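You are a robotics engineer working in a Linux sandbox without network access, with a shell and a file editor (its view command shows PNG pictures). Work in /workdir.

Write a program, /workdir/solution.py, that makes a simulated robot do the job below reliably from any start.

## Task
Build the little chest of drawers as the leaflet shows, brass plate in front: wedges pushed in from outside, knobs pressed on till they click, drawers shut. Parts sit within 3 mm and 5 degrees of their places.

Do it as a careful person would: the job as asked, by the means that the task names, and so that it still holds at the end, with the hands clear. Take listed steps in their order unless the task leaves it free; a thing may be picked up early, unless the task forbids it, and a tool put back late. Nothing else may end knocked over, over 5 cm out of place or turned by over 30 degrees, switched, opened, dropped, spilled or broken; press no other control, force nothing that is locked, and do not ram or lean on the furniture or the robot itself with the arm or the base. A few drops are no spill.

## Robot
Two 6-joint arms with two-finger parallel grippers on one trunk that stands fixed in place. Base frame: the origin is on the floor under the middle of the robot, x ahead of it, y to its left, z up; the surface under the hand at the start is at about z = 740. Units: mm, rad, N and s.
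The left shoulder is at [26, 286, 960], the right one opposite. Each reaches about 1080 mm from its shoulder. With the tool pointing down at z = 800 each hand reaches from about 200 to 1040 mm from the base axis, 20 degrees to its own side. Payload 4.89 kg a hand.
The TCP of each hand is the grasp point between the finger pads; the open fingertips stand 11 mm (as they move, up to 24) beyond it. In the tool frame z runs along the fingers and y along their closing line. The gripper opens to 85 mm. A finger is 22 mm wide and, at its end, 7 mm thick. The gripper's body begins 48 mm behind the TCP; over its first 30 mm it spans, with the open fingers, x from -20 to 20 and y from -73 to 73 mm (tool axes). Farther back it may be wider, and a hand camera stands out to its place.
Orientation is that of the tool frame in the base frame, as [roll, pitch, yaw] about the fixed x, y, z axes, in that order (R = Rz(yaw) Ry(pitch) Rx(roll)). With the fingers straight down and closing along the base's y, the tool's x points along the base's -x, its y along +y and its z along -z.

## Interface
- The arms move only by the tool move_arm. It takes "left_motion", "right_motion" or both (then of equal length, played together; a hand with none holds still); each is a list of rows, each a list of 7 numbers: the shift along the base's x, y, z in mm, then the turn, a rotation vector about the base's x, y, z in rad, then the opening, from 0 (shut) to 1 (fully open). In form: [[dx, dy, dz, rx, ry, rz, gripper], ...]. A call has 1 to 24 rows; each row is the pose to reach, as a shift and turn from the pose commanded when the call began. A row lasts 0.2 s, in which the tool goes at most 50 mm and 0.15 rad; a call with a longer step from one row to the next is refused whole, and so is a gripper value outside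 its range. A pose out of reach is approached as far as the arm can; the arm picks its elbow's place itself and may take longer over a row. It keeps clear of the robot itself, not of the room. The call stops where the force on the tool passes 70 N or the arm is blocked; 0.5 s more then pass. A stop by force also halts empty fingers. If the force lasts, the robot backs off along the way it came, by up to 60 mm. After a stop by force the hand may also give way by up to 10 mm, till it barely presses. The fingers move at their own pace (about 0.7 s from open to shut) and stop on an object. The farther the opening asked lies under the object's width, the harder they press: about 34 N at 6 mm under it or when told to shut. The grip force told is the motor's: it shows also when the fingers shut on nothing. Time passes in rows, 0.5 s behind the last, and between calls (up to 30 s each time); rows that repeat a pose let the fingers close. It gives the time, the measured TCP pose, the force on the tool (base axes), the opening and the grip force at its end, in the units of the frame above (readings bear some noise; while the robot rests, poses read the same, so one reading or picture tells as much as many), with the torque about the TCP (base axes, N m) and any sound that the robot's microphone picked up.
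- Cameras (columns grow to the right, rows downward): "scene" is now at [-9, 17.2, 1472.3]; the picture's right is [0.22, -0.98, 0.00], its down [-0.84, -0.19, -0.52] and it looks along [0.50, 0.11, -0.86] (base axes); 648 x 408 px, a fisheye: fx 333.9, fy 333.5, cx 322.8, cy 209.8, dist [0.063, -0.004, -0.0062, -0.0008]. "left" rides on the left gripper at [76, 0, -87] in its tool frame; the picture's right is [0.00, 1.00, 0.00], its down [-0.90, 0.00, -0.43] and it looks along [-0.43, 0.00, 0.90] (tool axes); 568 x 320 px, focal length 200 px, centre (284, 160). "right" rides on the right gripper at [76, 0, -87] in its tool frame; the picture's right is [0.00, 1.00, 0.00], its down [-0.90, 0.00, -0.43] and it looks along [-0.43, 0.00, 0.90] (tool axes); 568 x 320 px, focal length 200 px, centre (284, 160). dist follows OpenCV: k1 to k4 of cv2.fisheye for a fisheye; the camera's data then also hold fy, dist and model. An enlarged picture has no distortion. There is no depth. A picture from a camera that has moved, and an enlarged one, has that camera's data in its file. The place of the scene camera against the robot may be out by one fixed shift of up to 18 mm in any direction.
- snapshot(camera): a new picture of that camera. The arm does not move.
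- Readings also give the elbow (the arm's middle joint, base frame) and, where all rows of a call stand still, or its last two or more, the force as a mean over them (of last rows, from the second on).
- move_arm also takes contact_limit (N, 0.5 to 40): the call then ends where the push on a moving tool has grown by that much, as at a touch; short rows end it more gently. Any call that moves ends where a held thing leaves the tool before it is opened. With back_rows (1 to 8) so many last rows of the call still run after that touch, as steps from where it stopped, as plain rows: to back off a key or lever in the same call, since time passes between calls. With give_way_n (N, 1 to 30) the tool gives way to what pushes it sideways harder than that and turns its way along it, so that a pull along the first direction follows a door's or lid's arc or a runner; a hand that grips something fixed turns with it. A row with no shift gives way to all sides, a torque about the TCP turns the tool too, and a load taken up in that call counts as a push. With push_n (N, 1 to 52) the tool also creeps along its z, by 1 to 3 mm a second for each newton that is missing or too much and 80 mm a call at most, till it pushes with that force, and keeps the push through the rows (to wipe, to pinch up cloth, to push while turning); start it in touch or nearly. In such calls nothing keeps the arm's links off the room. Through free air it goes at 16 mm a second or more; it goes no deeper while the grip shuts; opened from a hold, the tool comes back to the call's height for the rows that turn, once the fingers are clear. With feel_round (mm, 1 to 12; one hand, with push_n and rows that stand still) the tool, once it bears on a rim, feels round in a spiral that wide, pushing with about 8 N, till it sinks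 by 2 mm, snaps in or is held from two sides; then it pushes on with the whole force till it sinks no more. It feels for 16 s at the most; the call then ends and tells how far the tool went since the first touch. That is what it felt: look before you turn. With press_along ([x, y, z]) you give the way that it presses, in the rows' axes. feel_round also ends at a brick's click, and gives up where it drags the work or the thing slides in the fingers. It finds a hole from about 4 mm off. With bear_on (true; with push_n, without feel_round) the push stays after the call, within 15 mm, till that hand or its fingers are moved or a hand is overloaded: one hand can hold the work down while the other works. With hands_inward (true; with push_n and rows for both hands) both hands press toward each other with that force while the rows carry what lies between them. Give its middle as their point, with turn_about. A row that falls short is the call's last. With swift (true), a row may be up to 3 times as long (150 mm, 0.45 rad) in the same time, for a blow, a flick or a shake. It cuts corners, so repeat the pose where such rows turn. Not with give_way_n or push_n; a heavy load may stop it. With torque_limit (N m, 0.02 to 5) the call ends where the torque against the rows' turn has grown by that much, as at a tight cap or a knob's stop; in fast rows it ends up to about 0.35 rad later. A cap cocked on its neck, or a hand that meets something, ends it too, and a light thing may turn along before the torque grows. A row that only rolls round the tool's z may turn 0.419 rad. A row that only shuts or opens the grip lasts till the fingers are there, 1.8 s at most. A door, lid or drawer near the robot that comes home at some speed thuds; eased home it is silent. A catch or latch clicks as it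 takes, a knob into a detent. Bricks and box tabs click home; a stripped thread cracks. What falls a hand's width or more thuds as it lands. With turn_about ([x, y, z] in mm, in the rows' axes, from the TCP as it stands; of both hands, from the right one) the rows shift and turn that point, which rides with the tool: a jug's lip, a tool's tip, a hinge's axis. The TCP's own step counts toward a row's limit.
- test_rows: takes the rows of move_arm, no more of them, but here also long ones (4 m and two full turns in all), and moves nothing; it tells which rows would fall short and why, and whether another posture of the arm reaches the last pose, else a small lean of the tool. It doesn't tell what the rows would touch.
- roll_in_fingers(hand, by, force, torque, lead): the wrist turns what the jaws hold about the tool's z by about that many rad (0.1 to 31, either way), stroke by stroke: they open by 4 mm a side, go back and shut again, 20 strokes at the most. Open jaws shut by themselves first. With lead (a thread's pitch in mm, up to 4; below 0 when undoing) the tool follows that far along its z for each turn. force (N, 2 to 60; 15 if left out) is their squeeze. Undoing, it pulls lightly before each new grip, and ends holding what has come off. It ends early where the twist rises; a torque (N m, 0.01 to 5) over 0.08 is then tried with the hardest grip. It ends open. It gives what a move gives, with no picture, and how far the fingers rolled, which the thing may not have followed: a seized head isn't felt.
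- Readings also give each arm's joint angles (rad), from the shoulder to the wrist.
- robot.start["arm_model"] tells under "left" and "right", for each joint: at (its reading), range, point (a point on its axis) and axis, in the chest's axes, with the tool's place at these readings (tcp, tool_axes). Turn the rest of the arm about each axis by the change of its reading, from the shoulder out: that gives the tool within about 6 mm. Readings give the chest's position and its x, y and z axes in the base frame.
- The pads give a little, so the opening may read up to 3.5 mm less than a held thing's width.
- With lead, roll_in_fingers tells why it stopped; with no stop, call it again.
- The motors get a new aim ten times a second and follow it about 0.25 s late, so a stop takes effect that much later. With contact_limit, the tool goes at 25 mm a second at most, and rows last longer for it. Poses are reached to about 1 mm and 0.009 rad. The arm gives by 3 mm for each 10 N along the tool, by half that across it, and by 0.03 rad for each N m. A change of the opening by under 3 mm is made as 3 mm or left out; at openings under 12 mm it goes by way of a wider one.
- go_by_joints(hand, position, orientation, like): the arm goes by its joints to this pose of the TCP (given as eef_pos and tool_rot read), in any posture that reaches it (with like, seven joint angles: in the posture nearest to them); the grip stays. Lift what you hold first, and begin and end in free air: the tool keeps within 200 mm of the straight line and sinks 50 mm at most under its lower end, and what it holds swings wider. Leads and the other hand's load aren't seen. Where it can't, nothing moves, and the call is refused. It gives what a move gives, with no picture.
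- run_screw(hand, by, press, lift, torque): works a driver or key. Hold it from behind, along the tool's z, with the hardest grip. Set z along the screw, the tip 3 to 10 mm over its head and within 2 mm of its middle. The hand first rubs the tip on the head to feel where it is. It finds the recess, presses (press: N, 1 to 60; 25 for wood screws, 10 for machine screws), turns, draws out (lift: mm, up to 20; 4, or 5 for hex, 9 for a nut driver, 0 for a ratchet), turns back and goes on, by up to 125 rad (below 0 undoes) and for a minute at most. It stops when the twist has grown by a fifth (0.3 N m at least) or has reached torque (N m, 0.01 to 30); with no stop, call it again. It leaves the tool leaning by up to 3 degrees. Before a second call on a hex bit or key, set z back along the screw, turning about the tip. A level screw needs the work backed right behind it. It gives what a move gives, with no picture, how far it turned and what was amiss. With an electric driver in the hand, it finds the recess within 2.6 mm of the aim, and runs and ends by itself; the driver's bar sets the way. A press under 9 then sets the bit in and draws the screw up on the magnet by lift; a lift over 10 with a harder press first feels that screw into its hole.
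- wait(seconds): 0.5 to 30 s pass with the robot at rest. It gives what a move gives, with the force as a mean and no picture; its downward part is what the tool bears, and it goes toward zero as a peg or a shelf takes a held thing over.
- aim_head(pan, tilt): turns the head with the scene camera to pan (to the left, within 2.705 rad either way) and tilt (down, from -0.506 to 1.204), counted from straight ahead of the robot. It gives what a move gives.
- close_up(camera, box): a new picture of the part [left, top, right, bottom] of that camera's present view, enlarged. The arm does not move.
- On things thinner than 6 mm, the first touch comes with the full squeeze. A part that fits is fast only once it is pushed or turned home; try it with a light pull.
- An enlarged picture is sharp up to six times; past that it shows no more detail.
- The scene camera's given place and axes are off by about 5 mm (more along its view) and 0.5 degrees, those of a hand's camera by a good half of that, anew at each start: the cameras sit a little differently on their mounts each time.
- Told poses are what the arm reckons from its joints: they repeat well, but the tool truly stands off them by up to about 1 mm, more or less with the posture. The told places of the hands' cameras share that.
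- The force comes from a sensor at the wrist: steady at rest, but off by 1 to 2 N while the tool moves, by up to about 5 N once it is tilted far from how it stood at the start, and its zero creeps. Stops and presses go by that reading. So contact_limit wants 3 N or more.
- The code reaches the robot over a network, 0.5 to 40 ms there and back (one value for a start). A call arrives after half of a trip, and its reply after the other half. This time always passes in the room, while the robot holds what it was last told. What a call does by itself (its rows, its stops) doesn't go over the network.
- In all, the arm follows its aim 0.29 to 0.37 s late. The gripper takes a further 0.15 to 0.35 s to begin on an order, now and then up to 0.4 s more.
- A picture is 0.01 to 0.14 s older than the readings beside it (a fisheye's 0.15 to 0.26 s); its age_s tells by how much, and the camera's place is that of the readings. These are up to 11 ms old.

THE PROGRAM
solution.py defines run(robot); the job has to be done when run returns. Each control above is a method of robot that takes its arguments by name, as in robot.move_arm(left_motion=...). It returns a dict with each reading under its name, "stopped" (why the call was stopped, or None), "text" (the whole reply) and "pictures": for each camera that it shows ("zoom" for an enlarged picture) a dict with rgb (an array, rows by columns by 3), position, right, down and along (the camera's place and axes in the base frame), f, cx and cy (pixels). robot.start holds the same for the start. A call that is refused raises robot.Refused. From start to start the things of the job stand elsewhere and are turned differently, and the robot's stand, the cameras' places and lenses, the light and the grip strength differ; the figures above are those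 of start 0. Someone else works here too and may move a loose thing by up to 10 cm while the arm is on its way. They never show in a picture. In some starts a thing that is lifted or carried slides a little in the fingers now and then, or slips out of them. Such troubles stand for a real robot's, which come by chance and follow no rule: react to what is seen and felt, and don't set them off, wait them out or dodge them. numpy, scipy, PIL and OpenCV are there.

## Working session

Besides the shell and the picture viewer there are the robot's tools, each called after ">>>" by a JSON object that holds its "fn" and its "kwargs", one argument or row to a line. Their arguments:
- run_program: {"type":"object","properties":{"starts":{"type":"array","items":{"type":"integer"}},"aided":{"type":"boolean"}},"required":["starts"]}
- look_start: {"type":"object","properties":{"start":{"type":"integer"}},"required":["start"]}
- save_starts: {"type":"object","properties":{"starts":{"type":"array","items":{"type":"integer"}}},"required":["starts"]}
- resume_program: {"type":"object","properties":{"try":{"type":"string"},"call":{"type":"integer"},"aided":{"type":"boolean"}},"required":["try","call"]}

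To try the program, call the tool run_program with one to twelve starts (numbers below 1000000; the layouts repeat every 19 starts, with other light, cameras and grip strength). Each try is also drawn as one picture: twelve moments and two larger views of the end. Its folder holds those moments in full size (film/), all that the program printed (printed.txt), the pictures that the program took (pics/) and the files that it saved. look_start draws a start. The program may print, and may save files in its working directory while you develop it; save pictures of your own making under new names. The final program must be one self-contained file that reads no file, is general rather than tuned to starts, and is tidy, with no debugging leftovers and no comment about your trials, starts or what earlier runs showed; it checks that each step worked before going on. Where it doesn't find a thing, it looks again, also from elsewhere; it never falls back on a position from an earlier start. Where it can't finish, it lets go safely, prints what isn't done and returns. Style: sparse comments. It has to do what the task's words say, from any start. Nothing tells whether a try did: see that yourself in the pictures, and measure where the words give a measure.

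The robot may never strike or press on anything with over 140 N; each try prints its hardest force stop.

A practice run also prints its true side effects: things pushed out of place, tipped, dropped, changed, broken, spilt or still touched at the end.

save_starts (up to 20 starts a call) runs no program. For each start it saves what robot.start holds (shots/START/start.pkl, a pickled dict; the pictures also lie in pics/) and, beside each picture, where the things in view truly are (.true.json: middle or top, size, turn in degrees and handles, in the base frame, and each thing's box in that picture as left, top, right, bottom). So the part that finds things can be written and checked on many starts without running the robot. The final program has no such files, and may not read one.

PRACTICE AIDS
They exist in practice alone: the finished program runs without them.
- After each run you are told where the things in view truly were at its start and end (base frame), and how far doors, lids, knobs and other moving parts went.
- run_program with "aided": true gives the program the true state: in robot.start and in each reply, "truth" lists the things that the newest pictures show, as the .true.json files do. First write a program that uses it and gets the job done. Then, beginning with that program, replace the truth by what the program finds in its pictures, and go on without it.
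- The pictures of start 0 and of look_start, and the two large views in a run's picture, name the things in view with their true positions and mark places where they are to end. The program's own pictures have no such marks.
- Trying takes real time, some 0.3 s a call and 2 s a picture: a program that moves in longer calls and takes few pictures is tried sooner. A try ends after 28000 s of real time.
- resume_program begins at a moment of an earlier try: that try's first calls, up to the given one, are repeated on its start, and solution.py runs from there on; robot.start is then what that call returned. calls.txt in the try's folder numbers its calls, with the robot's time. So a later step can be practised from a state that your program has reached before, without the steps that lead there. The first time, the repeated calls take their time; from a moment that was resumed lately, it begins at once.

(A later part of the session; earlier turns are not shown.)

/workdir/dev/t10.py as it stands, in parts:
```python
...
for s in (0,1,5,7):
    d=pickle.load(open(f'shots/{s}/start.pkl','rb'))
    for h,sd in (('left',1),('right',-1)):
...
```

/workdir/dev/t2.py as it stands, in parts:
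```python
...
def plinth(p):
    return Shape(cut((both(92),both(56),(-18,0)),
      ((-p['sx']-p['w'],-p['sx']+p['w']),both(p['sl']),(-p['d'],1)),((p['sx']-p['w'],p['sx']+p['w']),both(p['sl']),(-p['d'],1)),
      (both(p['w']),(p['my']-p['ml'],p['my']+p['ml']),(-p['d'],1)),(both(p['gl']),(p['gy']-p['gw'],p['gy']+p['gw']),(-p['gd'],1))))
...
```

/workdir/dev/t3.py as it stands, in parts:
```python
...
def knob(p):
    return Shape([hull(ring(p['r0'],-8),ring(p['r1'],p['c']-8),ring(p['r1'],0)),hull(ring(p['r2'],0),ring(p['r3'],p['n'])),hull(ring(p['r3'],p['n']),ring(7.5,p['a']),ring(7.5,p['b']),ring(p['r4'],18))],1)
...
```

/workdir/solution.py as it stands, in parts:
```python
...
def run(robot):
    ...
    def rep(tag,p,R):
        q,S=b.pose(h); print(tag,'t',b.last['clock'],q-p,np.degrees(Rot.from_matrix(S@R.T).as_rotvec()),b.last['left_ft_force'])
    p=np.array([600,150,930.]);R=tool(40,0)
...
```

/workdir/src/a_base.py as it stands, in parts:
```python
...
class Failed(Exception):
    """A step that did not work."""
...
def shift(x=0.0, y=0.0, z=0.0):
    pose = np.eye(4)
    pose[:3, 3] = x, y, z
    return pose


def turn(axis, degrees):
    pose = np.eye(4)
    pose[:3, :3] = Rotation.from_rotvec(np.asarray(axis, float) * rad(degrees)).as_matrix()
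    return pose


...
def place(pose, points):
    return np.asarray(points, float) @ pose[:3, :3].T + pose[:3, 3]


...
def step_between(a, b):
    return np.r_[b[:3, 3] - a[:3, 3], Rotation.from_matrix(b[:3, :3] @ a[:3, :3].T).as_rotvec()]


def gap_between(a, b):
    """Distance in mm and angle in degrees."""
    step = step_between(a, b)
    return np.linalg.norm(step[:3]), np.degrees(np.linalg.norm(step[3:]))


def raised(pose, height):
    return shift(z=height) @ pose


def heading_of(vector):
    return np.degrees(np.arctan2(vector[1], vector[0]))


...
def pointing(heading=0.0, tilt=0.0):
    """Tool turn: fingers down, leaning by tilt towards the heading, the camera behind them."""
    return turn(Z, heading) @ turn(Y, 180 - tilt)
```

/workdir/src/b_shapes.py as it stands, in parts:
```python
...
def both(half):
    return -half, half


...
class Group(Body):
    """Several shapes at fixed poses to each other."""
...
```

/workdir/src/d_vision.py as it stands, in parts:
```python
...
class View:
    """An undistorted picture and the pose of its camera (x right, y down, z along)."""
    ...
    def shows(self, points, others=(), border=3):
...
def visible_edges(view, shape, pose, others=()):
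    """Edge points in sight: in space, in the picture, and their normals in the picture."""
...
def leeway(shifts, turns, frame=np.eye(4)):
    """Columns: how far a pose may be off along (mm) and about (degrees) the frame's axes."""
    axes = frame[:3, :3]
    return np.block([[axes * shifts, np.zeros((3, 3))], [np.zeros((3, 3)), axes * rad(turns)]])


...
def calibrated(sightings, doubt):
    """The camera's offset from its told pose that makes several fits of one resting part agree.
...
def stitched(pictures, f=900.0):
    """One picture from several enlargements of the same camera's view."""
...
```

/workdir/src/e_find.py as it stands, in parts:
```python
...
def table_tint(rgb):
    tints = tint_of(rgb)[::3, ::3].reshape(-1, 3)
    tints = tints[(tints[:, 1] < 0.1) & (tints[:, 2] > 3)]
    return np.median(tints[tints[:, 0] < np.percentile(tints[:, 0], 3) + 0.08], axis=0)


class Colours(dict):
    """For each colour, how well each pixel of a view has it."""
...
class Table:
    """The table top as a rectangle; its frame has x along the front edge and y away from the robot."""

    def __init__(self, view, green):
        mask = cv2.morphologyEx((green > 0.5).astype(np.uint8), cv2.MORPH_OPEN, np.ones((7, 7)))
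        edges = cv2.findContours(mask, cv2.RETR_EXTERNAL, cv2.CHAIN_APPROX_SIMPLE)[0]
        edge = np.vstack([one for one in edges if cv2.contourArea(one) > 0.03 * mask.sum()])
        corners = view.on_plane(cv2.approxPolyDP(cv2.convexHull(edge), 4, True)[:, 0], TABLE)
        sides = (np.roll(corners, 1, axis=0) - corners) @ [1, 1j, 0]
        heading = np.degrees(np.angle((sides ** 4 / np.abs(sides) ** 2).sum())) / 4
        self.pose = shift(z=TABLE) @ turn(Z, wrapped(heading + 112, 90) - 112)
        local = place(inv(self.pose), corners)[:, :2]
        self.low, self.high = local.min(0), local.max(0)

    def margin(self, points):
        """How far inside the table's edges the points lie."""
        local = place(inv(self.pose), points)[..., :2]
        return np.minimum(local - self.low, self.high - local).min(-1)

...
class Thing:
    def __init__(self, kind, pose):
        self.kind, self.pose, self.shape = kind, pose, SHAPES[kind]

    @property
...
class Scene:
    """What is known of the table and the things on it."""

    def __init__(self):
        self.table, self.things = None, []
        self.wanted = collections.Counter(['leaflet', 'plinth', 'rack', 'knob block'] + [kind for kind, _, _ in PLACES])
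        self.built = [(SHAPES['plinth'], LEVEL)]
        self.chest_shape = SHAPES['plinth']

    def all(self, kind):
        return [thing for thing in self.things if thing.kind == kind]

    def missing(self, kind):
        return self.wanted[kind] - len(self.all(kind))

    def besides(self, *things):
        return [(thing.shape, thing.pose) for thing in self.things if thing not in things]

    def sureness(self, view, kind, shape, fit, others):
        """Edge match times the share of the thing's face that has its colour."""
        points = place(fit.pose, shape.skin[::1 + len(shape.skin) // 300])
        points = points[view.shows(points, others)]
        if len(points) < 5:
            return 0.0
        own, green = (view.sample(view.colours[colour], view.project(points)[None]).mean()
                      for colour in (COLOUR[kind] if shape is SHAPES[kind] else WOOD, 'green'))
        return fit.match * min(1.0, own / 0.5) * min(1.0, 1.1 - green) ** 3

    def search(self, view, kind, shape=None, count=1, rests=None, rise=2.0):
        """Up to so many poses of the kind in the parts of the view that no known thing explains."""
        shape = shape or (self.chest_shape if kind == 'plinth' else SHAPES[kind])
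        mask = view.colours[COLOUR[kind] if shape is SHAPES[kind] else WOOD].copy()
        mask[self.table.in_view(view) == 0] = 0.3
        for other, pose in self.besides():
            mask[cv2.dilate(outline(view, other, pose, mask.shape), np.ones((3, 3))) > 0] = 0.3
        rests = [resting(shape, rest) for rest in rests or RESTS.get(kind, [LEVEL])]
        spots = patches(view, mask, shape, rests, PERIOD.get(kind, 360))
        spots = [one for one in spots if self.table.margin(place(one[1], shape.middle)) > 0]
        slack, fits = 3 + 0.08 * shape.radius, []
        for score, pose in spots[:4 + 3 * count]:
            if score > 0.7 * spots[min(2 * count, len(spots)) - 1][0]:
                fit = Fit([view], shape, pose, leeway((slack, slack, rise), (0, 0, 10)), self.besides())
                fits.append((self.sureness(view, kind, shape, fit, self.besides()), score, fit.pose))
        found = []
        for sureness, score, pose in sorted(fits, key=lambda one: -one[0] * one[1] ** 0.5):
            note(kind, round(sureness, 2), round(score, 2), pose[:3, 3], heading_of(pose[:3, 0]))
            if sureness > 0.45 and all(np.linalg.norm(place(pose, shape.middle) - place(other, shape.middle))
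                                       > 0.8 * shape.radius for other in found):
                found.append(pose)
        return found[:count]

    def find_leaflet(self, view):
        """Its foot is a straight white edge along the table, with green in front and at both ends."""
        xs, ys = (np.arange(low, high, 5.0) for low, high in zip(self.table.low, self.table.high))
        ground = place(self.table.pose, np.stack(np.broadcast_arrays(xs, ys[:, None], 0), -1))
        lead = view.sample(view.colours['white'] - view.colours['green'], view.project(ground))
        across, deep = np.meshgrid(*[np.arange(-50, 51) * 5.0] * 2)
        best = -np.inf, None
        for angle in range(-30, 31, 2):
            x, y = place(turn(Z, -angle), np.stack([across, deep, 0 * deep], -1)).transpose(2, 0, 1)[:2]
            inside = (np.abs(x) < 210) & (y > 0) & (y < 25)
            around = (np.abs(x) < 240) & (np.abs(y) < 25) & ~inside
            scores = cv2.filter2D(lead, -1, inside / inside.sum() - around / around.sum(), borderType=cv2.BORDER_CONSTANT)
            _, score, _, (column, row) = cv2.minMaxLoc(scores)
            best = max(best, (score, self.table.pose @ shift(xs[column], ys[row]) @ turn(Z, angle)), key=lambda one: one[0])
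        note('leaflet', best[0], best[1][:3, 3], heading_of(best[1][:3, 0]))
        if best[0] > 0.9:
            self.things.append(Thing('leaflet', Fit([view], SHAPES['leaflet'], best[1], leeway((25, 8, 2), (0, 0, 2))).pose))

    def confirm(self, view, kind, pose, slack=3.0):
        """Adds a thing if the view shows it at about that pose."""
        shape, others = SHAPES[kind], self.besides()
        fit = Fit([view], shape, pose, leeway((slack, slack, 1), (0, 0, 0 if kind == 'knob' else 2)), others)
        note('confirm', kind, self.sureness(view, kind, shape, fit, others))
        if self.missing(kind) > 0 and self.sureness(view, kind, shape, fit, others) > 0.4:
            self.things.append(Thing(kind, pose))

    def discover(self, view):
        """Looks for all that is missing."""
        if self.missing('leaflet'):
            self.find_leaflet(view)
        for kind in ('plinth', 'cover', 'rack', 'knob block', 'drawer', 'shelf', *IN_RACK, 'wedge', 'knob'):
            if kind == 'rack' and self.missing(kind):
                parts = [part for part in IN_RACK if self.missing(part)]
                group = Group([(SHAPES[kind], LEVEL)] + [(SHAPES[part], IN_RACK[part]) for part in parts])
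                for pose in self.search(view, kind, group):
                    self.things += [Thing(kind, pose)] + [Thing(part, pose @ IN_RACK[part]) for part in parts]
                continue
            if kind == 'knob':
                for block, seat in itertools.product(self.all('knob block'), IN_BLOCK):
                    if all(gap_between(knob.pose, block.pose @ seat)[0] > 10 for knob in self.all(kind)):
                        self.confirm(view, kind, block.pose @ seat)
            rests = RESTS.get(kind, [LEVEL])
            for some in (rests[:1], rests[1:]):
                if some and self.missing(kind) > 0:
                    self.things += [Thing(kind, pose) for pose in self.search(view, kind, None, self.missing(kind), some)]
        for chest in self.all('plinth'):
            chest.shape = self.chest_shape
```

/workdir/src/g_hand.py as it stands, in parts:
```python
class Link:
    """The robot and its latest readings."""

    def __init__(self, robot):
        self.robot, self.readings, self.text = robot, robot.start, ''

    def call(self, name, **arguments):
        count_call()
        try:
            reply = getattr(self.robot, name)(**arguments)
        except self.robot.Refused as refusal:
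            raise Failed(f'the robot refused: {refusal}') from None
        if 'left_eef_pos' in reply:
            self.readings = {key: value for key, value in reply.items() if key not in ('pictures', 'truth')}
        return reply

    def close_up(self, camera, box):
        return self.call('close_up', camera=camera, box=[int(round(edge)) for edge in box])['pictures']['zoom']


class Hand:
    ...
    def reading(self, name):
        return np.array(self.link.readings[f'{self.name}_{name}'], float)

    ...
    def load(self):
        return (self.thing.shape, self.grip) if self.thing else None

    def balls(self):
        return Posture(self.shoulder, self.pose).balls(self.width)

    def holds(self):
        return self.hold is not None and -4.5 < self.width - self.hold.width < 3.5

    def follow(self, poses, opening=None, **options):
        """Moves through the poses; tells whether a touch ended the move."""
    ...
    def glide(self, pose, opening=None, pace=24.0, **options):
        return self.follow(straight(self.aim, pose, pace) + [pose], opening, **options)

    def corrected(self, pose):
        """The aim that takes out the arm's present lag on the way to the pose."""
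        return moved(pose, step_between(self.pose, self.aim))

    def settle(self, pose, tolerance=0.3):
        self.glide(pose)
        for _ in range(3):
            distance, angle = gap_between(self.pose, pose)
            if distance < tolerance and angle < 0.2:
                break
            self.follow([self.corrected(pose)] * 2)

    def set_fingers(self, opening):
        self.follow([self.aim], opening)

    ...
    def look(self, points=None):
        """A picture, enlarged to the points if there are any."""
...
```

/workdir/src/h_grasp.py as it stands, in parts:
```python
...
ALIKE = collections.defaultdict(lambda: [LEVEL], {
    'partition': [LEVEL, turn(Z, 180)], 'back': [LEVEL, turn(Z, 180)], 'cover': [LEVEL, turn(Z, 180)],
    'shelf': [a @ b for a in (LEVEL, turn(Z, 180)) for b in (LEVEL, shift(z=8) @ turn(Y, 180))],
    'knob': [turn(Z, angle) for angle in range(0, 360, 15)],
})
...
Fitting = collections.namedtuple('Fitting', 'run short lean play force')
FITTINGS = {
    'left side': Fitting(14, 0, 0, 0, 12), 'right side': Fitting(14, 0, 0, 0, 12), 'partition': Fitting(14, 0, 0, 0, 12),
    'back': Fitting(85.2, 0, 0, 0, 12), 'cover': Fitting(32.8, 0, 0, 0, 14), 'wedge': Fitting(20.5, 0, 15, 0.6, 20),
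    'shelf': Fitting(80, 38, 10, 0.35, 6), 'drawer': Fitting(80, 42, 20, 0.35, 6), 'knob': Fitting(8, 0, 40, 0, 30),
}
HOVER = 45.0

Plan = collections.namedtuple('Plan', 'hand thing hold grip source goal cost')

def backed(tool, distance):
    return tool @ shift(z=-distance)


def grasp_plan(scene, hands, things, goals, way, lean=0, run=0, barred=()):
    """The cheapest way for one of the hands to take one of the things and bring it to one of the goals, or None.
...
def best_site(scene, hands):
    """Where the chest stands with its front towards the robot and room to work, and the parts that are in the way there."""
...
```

```bash
cd /workdir; cat > src/i_job.py <<'E'

# ---------------------------------------------------------------- the job

def swollen(thing, margin):
    """Corners of the thing's box, grown sideways."""
    corners = place(thing.pose, thing.shape.corners)
    return (corners[:, None] + box(both(margin), both(margin), (0,))).reshape(-1, 3)


class Job:
    def __init__(self, robot):
        self.link = Link(robot)
        self.hands = [Hand(self.link, name) for name in ('left', 'right')]
        self.scene = Scene()
        self.drift, self.drift_known = np.zeros(3), False
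        self.steps = list(PLACES)
        self.barred = []

    @property
    def chest(self):
        if not self.scene.all('plinth'):
            raise Failed('the plinth is not to be seen')
        return self.scene.all('plinth')[0]

    def other(self, hand):
        return self.hands[hand is self.hands[0]]

    # ---- getting about

    def room(self, hand, *without):
        return Room(hand, self.scene.table, self.scene.besides(*without), self.other(hand).balls())

    def travel(self, hand, pose, opening=None):
        widths = sorted(round(width) for width in (hand.width, hand.width if opening is None else opening))
        hand.follow(self.room(hand).path(hand.aim, pose, gripper(*widths), hand.load) + [pose], opening)

    def park(self, hand):
        rest = shift(360, np.sign(hand.shoulder[1]) * 450, 1100) @ pointing()
        if gap_between(hand.pose, rest)[0] > 10:
            self.travel(hand, rest)

    def call_up(self, hand):
        self.park(self.other(hand))
        if hand.lens is None:
            self.calibrate(hand)

    # ---- looking

    def overview(self):
        """Brings what is known up to date from the head's camera."""
        for hand in self.hands:
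            self.park(hand)
        self.link.call('aim_head', pan=0.0, tilt=0.9)
        self.link.call('wait', seconds=0.5)
        view = View(stitched([self.link.close_up('scene', (left, top, left + 190, top + 190))
                              for left in (138, 318) for top in (25, 205)]))
        view.pose = shift(*self.drift) @ view.pose
        view.colours = Colours(view, table_tint(view.rgb))
        if self.scene.table is None:
            rough = Scene(Table(view))
            rough.find_leaflet(view)
            for pose in rough.search(view, 'plinth', rise=15):
                self.drift[2] = TABLE + 18 - Fit([view], SHAPES['plinth'], pose, leeway((30, 30, 30), (0, 0, 2)), search=False).pose[2, 3]
            view.pose = shift(*self.drift) @ view.pose
            self.scene.table = Table(view)
        self.scene.review(view)
        self.scene.discover(view)
        show('overview', view, self.scene.besides())
        note('missing', {k: self.scene.missing(k) for k in self.scene.wanted if self.scene.missing(k)})

    def viewpoint(self, hand, point, heading, tilt, distance):
        """A free tool pose near the one wished for from which the camera sees the point."""
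        room, ahead = self.room(hand), heading_of(point - hand.shoulder)
        for farther, lean, aside in itertools.product((0, 50), (tilt, tilt - 15, tilt + 15), (0, 20, -20, 45, -45)):
            tool = pointing(ahead + heading + aside, lean)
            sight = place(tool @ turn(Y, -17), Z)
            tool = shift(*(point - (distance + farther) * sight - place(tool, hand.mount[:3, 3]))) @ tool
            if room.gap(tool, hand.body) > 15 and Posture(hand.shoulder, tool).strain() < 2:
                return tool
        return None

    def calibrate(self, hand):
        """Finds how the hand's camera sits on its mount, from several views of the plinth."""
        chest, sightings = self.chest, []
        for wish in ((0, 5, 290), (-95, 15, 230), (0, 30, 220), (95, 15, 230)):
            tool = self.viewpoint(hand, chest.middle, *wish)
            if tool is None:
                continue
            self.travel(hand, tool)
            slack = 6 if self.drift_known else 25
            view = hand.look(swollen(chest, slack + 5))
            fit = Fit([view], chest.shape, chest.pose, leeway((slack, slack, 4), (1, 1, 3)), self.scene.besides(chest))
            show('calibrate', view, [(chest.shape, fit.pose)])
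            if self.scene.sureness(view, chest, fit) < 0.5:
                raise Failed('the plinth is not where it was')
            if not self.drift_known:
                self.drift[:2], self.drift_known = (fit.pose - chest.pose)[:2, 3], True
                for thing in self.scene.things + [self.scene.table]:
                    thing.pose = shift(*self.drift[:2]) @ thing.pose
            sightings.append((view, fit))
        if len(sightings) < 2:
            raise Failed(f'the {hand.name} hand cannot get a view of the plinth')
        hand.lens, chest.pose = calibrated(sightings, [2, 2, 2, 0.005, 0.005, 0.005])
        note('lens', hand.name, len(sightings), step_between(LEVEL, hand.lens) * [1, 1, 1, 57, 57, 57], chest.pose[:3, 3])

    def locate(self, view, thing, spread, others=None):
        """Takes the thing's pose from the view."""
        others = self.scene.besides(thing) if others is None else others
        fit = Fit([view], thing.shape, thing.pose, spread, others)
        sureness = self.scene.sureness(view, thing, fit, others)
        note('  locate', thing.kind, sureness, fit.count, step_between(thing.pose, fit.pose) * [1, 1, 1, 57, 57, 57])
        if sureness < 0.4:
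            show('lost ' + thing.kind, view, [(thing.shape, fit.pose)])
            raise Failed(f'the {thing.kind} is not where it was')
        thing.pose = fit.pose

    def inspect(self, hand, thing):
        view = hand.look(swollen(thing, 30))
        spin = (0.3, 0.3, 0 if thing.kind == 'knob' and thing.pose[2, 2] > 0.9 else 8)
        self.locate(view, thing, leeway((7, 7, 1.5), spin))
        self.scene.touch_up(view, thing)
        show('inspect ' + thing.kind, view, self.scene.besides())

    def examine(self, hand, slot):
        """Measures the held part against the fingers, and the chest, in one picture."""
        thing, chest = hand.thing, self.chest
        near = place(chest.pose @ slot, thing.shape.corners)
        around = place(chest.pose, chest.shape.points)
        around = around[cdist(around, near).min(1) < 45]
        view = hand.look(np.vstack([place(hand.pose @ hand.grip, thing.shape.corners), near, around]))
        thing.pose = view.tool @ hand.grip
        self.locate(view, thing, leeway((3, 0.7, 3), (0.7, 4, 0.7), view.tool), self.scene.besides())
        hand.grip = inv(view.tool) @ thing.pose
        self.locate(view, chest, leeway((4, 4, 1.5), (0.3, 0.3, 2)), self.scene.besides(chest) + [(thing.shape, thing.pose)])
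        show('examine ' + thing.kind, view, [(thing.shape, thing.pose), (chest.shape, chest.pose)])

    # ---- handling

    def take(self, plan):
        hand, thing, hold = plan.hand, plan.thing, plan.hold
        note('take', thing.kind, hand.name, plan.cost, thing.pose[:3, 3])
        self.call_up(hand)
        self.travel(hand, backed(thing.pose @ plan.alike @ plan.grip, HOVER), hold.opening)
        self.inspect(hand, thing)
        tool = thing.pose @ plan.alike @ plan.grip
        if self.room(hand).body_gap(hold.body, tool) < 0.3:
            raise Failed(f'the fingers have no room at the {thing.kind}')
        hand.settle(backed(tool, 22), 0.6)
        hand.glide(hand.corrected(tool), pace=5, contact_limit=6)
        note('  at grasp', step_between(tool, hand.pose)[:3], hand.reading('ft_force'))
        if gap_between(hand.pose, tool)[0] > 2.5:
            hand.glide(backed(tool, HOVER))
            raise Failed(f'the fingers met something on their way to the {thing.kind}')
        hand.hold = hold
        hand.set_fingers(max(hold.width - 8, 0))
        note('  width', hand.width, hand.reading('ft_force'))
        if not hand.holds():
            raise Failed(f'the fingers missed the {thing.kind}')
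        lag = place(inv(hand.pose), tool[:3, 3]) * (1, 0, 1)
        hand.thing, hand.grip = thing, shift(*lag) @ inv(plan.grip)
        self.scene.remove(thing)
        hand.glide(raised(hand.aim, 30), pace=10)

    def let_go(self, hand):
        thing, thing.pose = hand.thing, hand.pose @ hand.grip
        hand.thing = None
        self.scene.add(thing)
        hand.set_fingers(hand.hold.opening)
        hand.glide(backed(hand.aim, HOVER), pace=12)

    def set_down(self, hand, pose):
        thing = hand.thing
        self.travel(hand, raised(pose @ inv(hand.grip), 25))
        hand.glide(raised(pose @ inv(hand.grip), -3), pace=4, contact_limit=6)
        note('  down', (hand.pose @ hand.grip)[2, 3] - pose[2, 3], hand.reading('ft_force'))
        self.let_go(hand)
        thing.pose = pose
        self.inspect(hand, thing)

    def bring(self, thing, poses):
        plan = grasp_plan(self.scene, self.hands, {thing: 0}, poses, -Z, barred=self.barred)
        if plan is None:
            raise Failed(f'there is no way to move the {thing.kind}')
        self.take(plan)
        self.set_down(plan.hand, poses[plan.goal])

    def free_spots(self, thing, *taken):
        """Spots on the table with the most room round them, within reach of both hands."""
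        spots = box(np.arange(330, 800, 15), np.arange(-400, 400, 15), (TABLE,))
        spots = spots[self.scene.table.margin(spots) > thing.shape.radius + 20]
        points = np.vstack([place(pose, shape.points[::8]) for shape, pose in self.scene.besides(thing) + list(taken)])
        room = cdist(spots[:, :2], points[:, :2]).min(1) - thing.shape.radius
        reach = np.max([np.linalg.norm((spots - hand.shoulder)[:, :2], axis=1) for hand in self.hands], axis=0)
        cost = 4 * np.exp(-room / 30) + np.exp((reach - 860) / 50) + 0.003 * np.linalg.norm(spots - thing.middle, axis=1)
        return spots[[i for i in np.argsort(cost) if room[i] > 8]]

    def site_plinth(self):
        self.call_up(min(self.hands, key=lambda hand: np.linalg.norm(hand.shoulder - self.chest.middle)))
        site, in_the_way = best_site(self.scene, self.hands)
        note('site at', site[:3, 3], heading_of(site[:3, 0]))
        for thing in in_the_way:
            spot = self.free_spots(thing, (SHAPES['cover'], site), (SHAPES['cover'], site @ shift(y=-110)))[0]
            self.bring(thing, [shift(*(spot - thing.middle)[:2]) @ thing.pose])
        self.bring(self.chest, [site])

    def steady(self, hand, passing):
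        """Holds the chest down by its handle, clear of the other hand's poses."""
        other, top = self.other(hand), self.chest.pose @ shift(z=HEIGHT + 34)
        busy = np.vstack([Posture(other.shoulder, pose).balls(other.width) for pose in passing])
        room, options = Room(hand, self.scene.table, self.scene.besides(), busy), []
        for heading, tilt, spin in itertools.product(range(0, 360, 30), (0, 20, 35), range(0, 360, 90)):
            tool = pointing(heading, tilt) @ turn(Z, spin)
            tips = place(tool, box(both(11), both(7), (fingertip(0),)))
            tool = shift(*top[:3, 3] - tips[tips[:, 2] < tips[:, 2].min() + 0.1].mean(0)) @ tool
            posture = Posture(hand.shoulder, tool)
            if posture.possible:
                options.append((posture.strain() + (tilt / 30) ** 2 + 8 * np.exp(-ball_gap(posture.balls(0), busy) / 25), tool))
        tool = next((tool for _, tool in sorted(options, key=lambda option: option[0])
                     if room.gap(raised(tool, 8), gripper(0, 0)) > 6), None)
        if tool is None:
            raise Failed('there is no room to hold the chest')
        self.travel(hand, raised(tool, 18), 0)
        hand.glide(raised(tool, -5), pace=4, contact_limit=6)
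        hand.follow([hand.aim] * 12, push_n=32, press_along=[0.0, 0.0, -1.0], bear_on=True)
        note('  steady', step_between(tool, hand.pose)[:3], hand.reading('ft_force'), Posture(hand.shoulder, tool).tilt)

    def insert(self, hand, slot, way):
        kind = hand.thing.kind
        fitting, helper = FITTINGS[kind], self.other(hand)

        def tool(short):
            return self.chest.pose @ shift(*(Z * fitting.play - way * short)) @ slot @ inv(hand.grip)

        self.travel(hand, tool(fitting.run + 14))
        if fitting.force > 15:
            self.steady(helper, [tool(fitting.run + 14), tool(-3), backed(tool(0), HOVER)])
        for attempt in range(3):
            self.examine(hand, slot)
            hand.settle(tool(fitting.run + 2))
            note('  entry', place(inv(self.chest.pose), hand.pose[:3, 3]) - place(inv(self.chest.pose), tool(fitting.run + 2)[:3, 3]))
            if fitting.force > 15:
                probe(self, hand, tool, way, fitting)
            else:
                hand.glide(hand.corrected(tool(fitting.short or -1.5)), pace=3, contact_limit=fitting.force)
            left = place(inv(self.chest.pose), tool(fitting.short)[:3, 3]) - place(inv(self.chest.pose), hand.pose[:3, 3])
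            note('  left', left, hand.reading('ft_force'))
            if left @ way < 1.5:
                break
            hand.glide(tool(fitting.run + 14), pace=6)
        else:
            raise Failed(f'the {kind} does not go in')
        self.let_go(hand)
        if fitting.force > 15:
            helper.glide(raised(helper.pose, 30), pace=10)

    def push_home(self, hand, thing, slot):
        """Pushes a shelf or drawer the rest of its way with the shut fingertips."""
        height = 4 if thing.kind == 'shelf' else 26 if slot[2, 3] < 1 else 12
        out = -place(inv(self.chest.pose @ slot), thing.middle)[1]

        def tool(short, tilt):
            face = shift(slot[0, 3], FRONT - short, slot[2, 3] + height)
            return self.chest.pose @ face @ pointing(90, tilt) @ shift(11, 0, -fingertip(0))

        room = self.room(hand, thing)
        tilt = next((tilt for tilt in (42, 35, 50, 28) if all(room.clears(tool(short, tilt), gripper(0, 0)) for short in (3, out + 15))), None)
        if tilt is None:
            raise Failed(f'there is no room to push the {thing.kind}')
        self.travel(hand, tool(out + 15, tilt), 0)
        hand.glide(hand.corrected(tool(-0.8, tilt)), pace=4, contact_limit=8)
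        note('  pushed', place(inv(self.chest.pose), hand.pose[:3, 3]) - place(inv(self.chest.pose), tool(0, tilt)[:3, 3]), hand.reading('ft_force'))
        thing.pose = self.chest.pose @ slot
        hand.glide(backed(hand.aim, HOVER), pace=12)

    def verify(self, hand, thing, slot, way):
        """How far the part sits from its place, in the chest's axes."""
        chest = self.chest
        view = hand.look(swollen(thing, 45))
        self.locate(view, chest, leeway((5, 5, 1.5), (0.3, 0.3, 2)))
        self.locate(view, thing, leeway(1.5 + 5 * np.abs(way), (1, 1, 1), chest.pose))
        show('verify ' + thing.kind, view, [(thing.shape, thing.pose), (chest.shape, chest.pose)])
        step = step_between(slot, inv(chest.pose) @ thing.pose)
        note('  sits', step * [1, 1, 1, 57, 57, 57])
        return step

    def mount(self, kind, slot, way):
        fitting, direction = FITTINGS[kind], self.chest.pose[:3, :3] @ way
        slots = [slot @ alike for alike in ALIKE[kind]]
        hands = [self.hands[int(way[0] < 0)]] if kind == 'wedge' else self.hands
        things = {thing: -5.0 * (kind == 'knob' and thing.pose[2, 2] < 0.9) for thing in self.scene.all(kind)}
        if not things:
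            raise Failed(f'no {kind} is to be seen')
        goals = [shift(*-direction * fitting.short) @ self.chest.pose @ one for one in slots]
        plan = grasp_plan(self.scene, hands, things, goals, direction, fitting.lean, fitting.run - fitting.short, self.barred)
        if plan is None:
            raise Failed(f'there is no way to take the {kind}')
        hand, thing = plan.hand, plan.thing
        self.take(plan)
        hand.grip = hand.grip @ inv(ALIKE[kind][plan.goal])
        self.insert(hand, slot, way)
        if fitting.short:
            self.verify(hand, thing, shift(*-way * fitting.short) @ slot, way)
            self.push_home(hand, thing, slot)
        self.verify(hand, thing, slot, way)
        self.scene.build_in(thing, slot)

    def build(self):
        if not self.scene.things:
            self.overview()
            self.site_plinth()
        while self.steps:
            checkpoint(self)
            self.mount(*self.steps[0])
            self.steps.pop(0)
        for hand in self.hands:
            self.park(hand)


def run(robot):
    job = restored(robot) or Job(robot)
    try:
        job.build()
    except Failed as trouble:
        print('Not done:', trouble)
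E
python3 - <<'E'
p='/workdir/src/e_find.py'; s=open(p).read()
s=s.replace("""    def __init__(self, view, green):
        mask = cv2.morphologyEx((green > 0.5)""","""    def __init__(self, view):
        mask = cv2.morphologyEx((view.colours['green'] > 0.5)""")
s=s.replace("""    def __init__(self):
        self.table, self.things = None, []""","""    def __init__(self, table=None):
        self.table, self.things = table, []""")
s=s.replace("""    def __init__(self, kind, pose):
        self.kind, self.pose, self.shape = kind, pose, SHAPES[kind]
""","""    def __init__(self, kind, pose, shape=None):
        self.kind, self.pose, self.shape = kind, pose, shape or SHAPES[kind]
""")
a=s.index("    def sureness("); b=s.index("        own, green =")
s=s[:a]+'''    def add(self, thing):
        self.things.append(thing)
        self.wanted[thing.kind] += 1

    def remove(self, thing):
        self.things.remove(thing)
        self.wanted[thing.kind] -= 1

    def build_in(self, thing, slot):
        self.remove(thing)
        self.built.append((thing.shape, slot))
        self.chest_shape = self.all('plinth')[0].shape = Group(self.built)

    def in_sight(self, view, thing):
        points = place(thing.pose, thing.shape.skin[::1 + len(thing.shape.skin) // 100])
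        return view.shows(points, self.besides(thing)).mean()

    def sureness(self, view, thing, fit, others=None):
        """Edge match times the share of the thing's face that has its colour."""
        kind, shape = thing.kind, thing.shape
        points = place(fit.pose, shape.skin[::1 + len(shape.skin) // 300])
        points = points[view.shows(points, self.besides(thing) if others is None else others)]
        if len(points) < 5:
            return 0.0
'''+s[b:]
s=s.replace("self.sureness(view, kind, shape, fit, self.besides())","self.sureness(view, Thing(kind, pose, shape), fit)")
s=s.replace("""            note(kind, round(sureness, 2), round(score, 2), pose[:3, 3], heading_of(pose[:3, 0]))
""","")
s=s.replace("""        note('leaflet', best[0], best[1][:3, 3], heading_of(best[1][:3, 0]))
""","")
a=s.index("    def confirm("); b=s.index("    def discover(")
s=s[:a]+'''    def refit(self, view, thing, slack):
        """The thing's pose in the view, if it is within the slack of where it was."""
        spin = 0 if thing.kind == 'knob' and thing.pose[2, 2] > 0.9 else slack
        fit = Fit([view], thing.shape, thing.pose, leeway((slack, slack, 1), (0, 0, spin)), self.besides(thing))
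        return fit.pose if self.sureness(view, thing, fit) > 0.45 else None

    def touch_up(self, view, centre):
        """Takes the poses of a thing's neighbours from a close view."""
        for thing in self.things:
            if thing is not centre and thing.kind != 'leaflet' and self.in_sight(view, thing) > 0.4:
                pose = self.refit(view, thing, 5)
                thing.pose = thing.pose if pose is None else pose

    def review(self, view):
        """Forgets the things that the view should show and does not."""
        for thing in list(self.things):
            if thing.kind != 'leaflet' and self.in_sight(view, thing) > 0.4:
                pose = self.refit(view, thing, 7)
                if pose is None:
                    self.things.remove(thing)
                elif gap_between(pose, thing.pose)[0] > 5 or gap_between(pose, thing.pose)[1] > 3:
                    thing.pose = pose

'''+s[b:]
s=s.replace("""                    if all(gap_between(knob.pose, block.pose @ seat)[0] > 10 for knob in self.all(kind)):
                        self.confirm(view, kind, block.pose @ seat)
""","""                    knob = Thing(kind, block.pose @ seat)
                    vacant = all(gap_between(knob.pose, known.pose)[0] > 10 for known in self.all(kind))
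                    if self.missing(kind) > 0 and vacant and self.refit(view, knob, 3) is not None:
                        self.things.append(knob)
""")
open(p,'w').write(s)
p='/workdir/src/h_grasp.py'; s=open(p).read()
s=s.replace("'hand thing hold grip source goal cost'","'hand thing hold grip alike goal cost'").replace("'drawer': Fitting(80,","'drawer': Fitting(90,")
open(p,'w').write(s)
E
cat > src/a_dev.py <<'E'


import pickle, time, os, sys, re
NOTES = True
RESUME = None
CALLS = [0]
np.set_printoptions(precision=2, suppress=True, linewidth=200)
T0 = time.time()


def note(*words):
    if NOTES:
        print(*[round(float(w), 2) if isinstance(w, (float, np.floating)) else w for w in words], flush=True)


def count_call():
    CALLS[0] += 1


def heard(reply):
    for line in reply['text'].split('\n'):
        if re.search('sound|heard|click|thud|crack', line):
            note('  HEARD', line[:150])
    if reply['stopped'] and 'as much as was asked' not in reply['stopped']:
        note('  STOPPED', reply['stopped'][:200])


def show(name, view, items):
    os.makedirs('seen', exist_ok=True)
    scale = 2 if view.size[0] < 700 else 1
    im = cv2.resize((255 * (view.rgb / 255.) ** .75).astype(np.uint8), None, fx=scale, fy=scale, interpolation=cv2.INTER_CUBIC)
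    for k, (shape, pose) in enumerate(items):
        if view.shows(place(pose, shape.corners), border=-100).any():
            px = visible_edges(view, shape, pose, [o for j, o in enumerate(items) if j != k])[1]
            for u, v in px:
                cv2.circle(im, (int((u * scale - .5) * 16), int((v * scale - .5) * 16)), 12, [(0, 255, 255), (255, 255, 0), (255, 0, 255), (0, 255, 0)][k % 4], -1, cv2.LINE_AA, 4)
    cv2.putText(im, f'{CALLS[0]} {name}', (8, 30), 0, 1, (255, 255, 255), 2)
    cv2.imwrite(f"seen/{CALLS[0]:04d}_{name.replace(' ', '_')}.jpg", im[..., ::-1])


def checkpoint(job):
    note(f'== call {CALLS[0]} clock {job.link.readings["clock"]} real {time.time() - T0:.0f}:', job.steps[0][0])
    state = dict(readings=job.link.readings, drift=job.drift, steps=len(job.steps), calls=CALLS[0],
                 table=vars(job.scene.table), things=[(t.kind, t.pose) for t in job.scene.things], wanted=dict(job.scene.wanted),
                 built=[([k for k in SHAPES if SHAPES[k] is s][0], p) for s, p in job.scene.built],
                 hands=[dict(lens=h.lens, tint=h.tint, aim=h.aim, opening=h.opening) for h in job.hands])
    pickle.dump(state, open(f'state{CALLS[0]}.pkl', 'wb'))


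def restored(robot):
    if RESUME is None:
        pickle.dump({k: v for k, v in robot.start.items() if k != 'truth'}, open('start.pkl', 'wb'))
        return None
    folder = os.path.dirname(RESUME)
    state, start = pickle.load(open(RESUME, 'rb')), pickle.load(open(folder + '/start.pkl', 'rb'))
    pickle.dump(start, open('start.pkl', 'wb'))
    job = Job(type('R', (), dict(start=start)))
    job.link.robot, job.link.readings, job.drift, job.drift_known = robot, state['readings'], state['drift'], True
    job.steps, CALLS[0] = PLACES[len(PLACES) - state['steps']:], state['calls']
    scene = job.scene
    scene.table = Table.__new__(Table)
    vars(scene.table).update(state['table'])
    scene.things, scene.wanted = [Thing(*t) for t in state['things']], collections.Counter(state['wanted'])
    scene.built = [(SHAPES[k], p) for k, p in state['built']]
    if len(scene.built) > 1:
        scene.chest_shape = job.chest.shape = Group(scene.built)
    for h, d in zip(job.hands, state['hands']):
        vars(h).update(d)
    return job


def probe(job, hand, tool, way, fitting):
    d = job.chest.pose[:3, :3] @ way
    hand.glide(hand.corrected(tool(min(fitting.run, 8))), pace=3, contact_limit=8)
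    f0 = hand.reading('ft_force')
    for i in range(22):
        hand.follow([shift(*d) @ hand.aim])
        f = (hand.reading('ft_force') - f0) @ job.chest.pose[:3, :3]
        note('   probe', (hand.pose - tool(0))[:3, 3] @ job.chest.pose[:3, :3], f, job.other(hand).reading('ft_force') @ job.chest.pose[:3, :3])
        if -f @ way > fitting.force:
            break
    hand.follow([shift(*-3 * d) @ hand.aim])
E
cat > dev/build.py <<'E'
import glob,sys,re
text=''.join(open(f).read() for f in sorted(glob.glob('/workdir/src/*.py')))
if len(sys.argv)>1:
    text=text.replace('RESUME = None',f"RESUME = '/workdir/runs/{sys.argv[1]}/state{sys.argv[2]}.pkl'")
open('/workdir/solution.py','w').write(text)
compile(text,'solution.py','exec')
E
python3 dev/build.py; python3 -m pyflakes solution.py 2>&1 | head; cat data/plans.txt | sed 's/ | /|/g' | cut -c1-420
```

```text
python3.13: No module named pyflakes
0 site [512.  20.] -94.0 3.2 ['wedge']
   plint:l c0.0 t0/0|left :l c0.0 t0/0|right:l c0.0 t0/0|parti:l c0.0 t0/0|back:l c0.1 t0/0|cover:r c0.1 t0/0|wedge:l c1.4 t10/10|wedge:NONE|shelf:r c0.5 t10/10|shelf:l c0.5 t10/10|drawe:l c0.2 t20/20|drawe:l c0.3 t20/20|drawe:l c0.3 t15/15|drawe:r c2.6 t5/5|knob:r c1.4 t50/40|knob:r c1.4 t45/45|knob:r c1.4 t45/45|knob:r c1.4 t45/45
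1 site [680. 200.] -70.0 5.6 []
   plint:l c0.4 t0/0|left :l c0.7 t10/10|right:l c0.2 t5/5|parti:l c0.3 t5/5|back:l c1.1 t5/5|cover:l c0.2 t0/0|wedge:l c0.8 t15/15|wedge:r c2.2 t10/10|shelf:l c0.5 t10/10|shelf:r c0.5 t10/10|drawe:l c0.2 t20/20|drawe:l c0.2 t20/20|drawe:l c0.2 t20/20|drawe:l c0.2 t20/20|knob:r c1.4 t50/40|knob:r c1.4 t45/45|knob:r c1.4 t45/45|knob:r c1.4 t45/45
2 site [716. 248.] -78.0 5.2 []
   plint:l c1.2 t0/0|left :l c1.3 t15/15|right:l c0.2 t5/5|parti:l c0.5 t5/5|back:l c0.9 t5/5|cover:l c0.1 t0/0|wedge:l c2.0 t15/15|wedge:NONE|shelf:l c0.5 t10/10|shelf:l c0.5 t10/10|drawe:l c0.2 t20/20|drawe:l c0.2 t20/20|drawe:l c0.2 t20/20|drawe:l c0.2 t20/20|knob:l c1.5 t50/40|knob:r c1.4 t45/45|knob:l c1.4 t45/45|knob:r c1.4 t45/45
3 site [668. 224.] -85.0 4.6 []
   plint:l c0.0 t0/0|left :l c0.6 t10/10|right:l c0.2 t5/5|parti:l c0.3 t5/5|back:l c3.0 t20/20|cover:l c0.1 t0/0|wedge:l c0.6 t15/15|wedge:NONE|shelf:l c0.5 t10/10|shelf:l c0.5 t10/10|drawe:l c0.2 t20/20|drawe:l c0.2 t20/20|drawe:l c0.2 t20/20|drawe:l c0.2 t20/20|knob:r c1.4 t50/40|knob:r c1.4 t45/45|knob:r c1.4 t45/45|knob:r c1.4 t45/45
4 site [680. -40.] -138.0 4.5 ['drawer']
   plint:r c0.3 t0/0|left :l c0.3 t5/5|right:l c0.1 t0/0|parti:l c0.2 t0/0|back:l c0.4 t5/5|cover:l c0.1 t0/0|wedge:l c7.2 t15/15|wedge:NONE|shelf:l c0.5 t10/10|shelf:r c0.6 t10/10|drawe:l c0.2 t20/20|drawe:l c0.2 t20/20|drawe:l c0.2 t20/20|drawer:NONE|knob:l c1.5 t50/40|knob:r c1.3 t50/40 4s|knob:l c1.5 t45/45|knob:NONE
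5 site [692.  -4.] -131.0 4.2 []
   plint:l c0.1 t0/0|left :l c0.4 t5/5|right:l c0.2 t5/5|parti:l c0.2 t5/5|back:l c1.2 t5/5|cover:l c0.1 t0/0|wedge:l c1.2 t15/15|wedge:r c1.3 t10/10|shelf:l c0.5 t10/10|shelf:l c0.5 t10/10|drawe:l c0.2 t20/20|drawe:l c0.2 t20/20|drawe:l c0.2 t20/20|drawe:l c2.2 t35/35|knob:r c1.5 t50/40|knob:r c1.5 t45/45|knob:r c1.5 t45/45|knob:r c1.5 t45/45
6 site [692.  20.] -70.0 5.4 []
   plint:r c0.1 t0/0|left :l c1.2 t15/15|right:l c0.7 t10/10|parti:l c0.8 t15/15|back:r c6.3 t40/40|cover:l c0.1 t0/0|wedge:l c2.0 t5/5|wedge:r c1.0 t15/15|shelf:r c0.5 t10/10|shelf:l c0.5 t10/10|drawe:r c0.2 t20/20|drawe:l c0.2 t20/20|drawe:l c0.2 t20/20|drawe:l c0.2 t20/20|knob:r c1.3 t50/40|knob:r c1.4 t45/45|knob:r c1.4 t45/45|knob:r c1.4 t45/45
7 site [644.  20.] -107.0 5.0 []
   plint:r c0.0 t0/0|left :l c0.2 t5/5|right:r c0.3 t5/5|parti:l c0.2 t5/5|back:r c1.6 t5/5|cover:l c0.2 t0/0|wedge:l c1.6 t15/15|wedge:r c1.0 t5/5|shelf:l c0.5 t10/10|shelf:r c0.5 t10/10|drawe:l c0.2 t20/20|drawe:l c0.2 t20/20|drawe:l c0.2 t20/20|drawer:NONE|knob:r c1.4 t50/40|knob:r c1.3 t50/40|knob:r c1.4 t45/45|knob:r c1.4 t45/45
8 site [656. 128.] -130.0 5.0 []
   plint:l c0.0 t0/0|left :l c0.9 t15/15|right:l c0.2 t5/5|parti:l c0.4 t5/5|back:l c2.8 t20/20|cover:l c0.1 t0/0|wedge:l c1.4 t10/10|wedge:r c0.7 t15/15|shelf:l c0.5 t10/10|shelf:l c0.6 t10/10|drawe:l c0.2 t20/20|drawe:l c0.2 t20/20|drawe:l c0.2 t20/20|drawe:l c0.2 t20/20|knob:l c1.5 t50/40|knob:l c1.5 t45/45|knob:l c1.5 t45/45|knob:l c1.5 t45/45
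9 site [680. 212.] -70.0 5.1 []
   plint:l c0.7 t0/0|left :l c1.6 t15/15|right:l c0.2 t0/0|parti:l c0.4 t5/5|back:l c0.4 t5/5|cover:l c0.1 t0/0|wedge:l c0.7 t15/15|wedge:r c1.0 t15/15|shelf:l c0.5 t10/10|shelf:r c0.5 t10/10|drawe:l c0.2 t20/20|drawe:l c0.2 t20/20|drawe:l c0.2 t20/20|drawe:l c0.2 t20/20|knob:r c1.4 t50/40|knob:r c1.4 t45/45|knob:r c1.4 t45/45|knob:r c1.4 t45/45
10 site [668. 104.] -77.0 4.7 []
   plint:l c0.4 t0/0|left :l c0.4 t10/10|right:l c0.3 t5/5|parti:l c0.3 t5/5|back:NONE|cover:l c0.1 t0/0|wedge:l c0.8 t15/15|wedge:r c0.6 t15/15|shelf:l c0.5 t10/10|shelf:r c0.5 t10/10|drawe:l c0.2 t20/20|drawe:l c0.2 t20/20|drawe:l c0.2 t20/20|drawe:l c0.2 t20/20|knob:l c-3.0 t16/30|knob:r c1.4 t45/45|knob:r c1.4 t45/45|knob:r c1.4 t45/45
11 site [728. 128.] -123.0 4.9 []
   plint:l c0.0 t0/0|left :l c1.6 t15/15|right:l c0.3 t5/5|parti:l c0.6 t10/10|back:l c1.8 t5/5|cover:l c0.1 t0/0|wedge:l c1.1 t5/5|wedge:r c0.8 t15/15|shelf:l c0.5 t10/10|shelf:l c0.5 t10/10|drawe:l c0.2 t20/20|drawe:l c0.2 t20/20|drawe:l c0.2 t20/20|drawe:l c0.2 t20/20|knob:l c2.0 t50/40|knob:r c1.5 t45/45|knob:l c1.5 t45/45|knob:r c1.5 t45/45
12 site [728. -40.] -137.0 4.5 []
   plint:r c0.1 t0/0|left :l c2.0 t20/20|right:l c0.7 t10/10|parti:l c1.1 t15/15|back:r c5.9 t40/40|cover:r c0.2 t5/5|wedge:l c3.5 t5/5|wedge:r c3.3 t5/5|shelf:l c0.6 t10/10|shelf:r c0.7 t10/10|drawe:l c0.2 t20/20|drawe:l c0.2 t20/20|drawe:l c0.2 t20/20|drawe:l c0.2 t20/20|knob:l c-3.5 t21/35|knob:r c1.5 t45/45|knob:r c1.5 t45/45|knob:r c1.5 t45/45
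13 site [644. 140.] -70.0 4.4 []
   plint:l c0.2 t0/0|left :l c0.5 t5/5|right:l c0.1 t0/0|parti:l c0.2 t5/5|back:l c0.7 t5/5|cover:l c0.1 t0/0|wedge:l c0.7 t15/15|wedge:r c0.6 t15/15|shelf:l c0.5 t10/10|shelf:l c0.5 t10/10|drawe:l c0.2 t20/20|drawe:l c0.2 t20/20|drawe:l c0.2 t20/20|drawe:l c0.2 t20/20|knob:r c1.3 t50/40|knob:r c1.4 t45/45|knob:r c1.4 t45/45|knob:r c1.4 t45/45
14 site [500.  56.] -94.0 1.9 []
   plint:r c0.1 t0/0|left :l c0.0 t0/0|right:l c0.0 t0/0|parti:l c0.0 t0/0|back:l c0.2 t0/0|cover:r c0.1 t0/0|wedge:l c0.6 t15/15|wedge:r c7.7 t15/15|shelf:l c0.5 t10/10|shelf:l c0.7 t10/10|drawe:l c0.2 t20/20|drawe:l c0.4 t15/15|drawe:l c0.8 t10/10|drawe:l c2.4 t10/10|knob:r c1.4 t50/40|knob:r c1.4 t45/45|knob:NONE|knob:NONE
15 site [680. 236.] -69.0 5.0 []
   plint:l c0.8 t0/0|left :l c0.4 t5/5|right:l c0.2 t5/5|parti:l c0.2 t5/5|back:l c1.1 t5/5|cover:l c0.1 t0/0|wedge:l c0.6 t15/15|wedge:r c1.0 t15/15|shelf:l c0.6 t10/10|shelf:r c0.7 t10/10|drawe:l c0.2 t20/20|drawe:l c0.2 t20/20|drawe:l c0.2 t20/20|drawe:l c0.2 t20/20|knob:r c1.4 t50/40|knob:r c1.4 t45/45|knob:r c1.5 t45/45|knob:r c1.5 t45/45
16 site [704. 140.] -70.0 4.5 []
   plint:l c0.0 t0/0|left :l c1.7 t20/20|right:l c0.4 t5/5|parti:l c0.8 t10/10|back:l c3.1 t25/25|cover:l c0.1 t0/0|wedge:l c0.7 t10/10|wedge:r c2.4 t5/5|shelf:l c0.5 t10/10|shelf:l c0.5 t10/10|drawe:l c0.2 t20/20|drawe:l c0.2 t20/20|drawe:l c0.2 t20/20|drawe:l c0.2 t20/20|knob:r c1.4 t50/40|knob:r c1.4 t45/45|knob:r c1.4 t45/45|knob:NONE
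17 site [752.  44.] -123.0 4.2 []
   plint:l c0.2 t0/0|left :l c0.8 t10/10|right:l c0.4 t10/10|parti:l c0.5 t10/10|back:NONE|cover:l c0.2 t0/0|wedge:l c1.0 t15/15|wedge:r c1.2 t15/15|shelf:l c0.6 t10/10|shelf:r c0.5 t10/10|drawe:l c0.2 t20/20|drawe:l c0.2 t20/20|drawe:l c0.2 t20/20|drawe:l c1.1 t30/30|knob:l c1.5 t50/40|knob:r c1.5 t45/45|knob:l c1.5 t45/45|knob:r c1.5 t45/45
18 site [584.   8.] -100.0 2.2 []
   plint:r c0.4 t0/0|left :l c0.0 t0/0|right:l c0.0 t0/0|parti:l c0.0 t0/0|back:l c0.1 t0/0|cover:l c0.2 t0/0|wedge:l c1.6 t15/15|wedge:r c1.7 t0/0|shelf:r c0.5 t10/10|shelf:l c0.6 t10/10|drawe:l c0.2 t20/20|drawe:l c0.2 t20/20|drawe:l c0.3 t20/20|drawe:r c1.8 t10/10|knob:r c-3.7 t26/40|knob:r c1.4 t45/45|knob:r c1.5 t45/45|knob:r c1.5 t45/45
```

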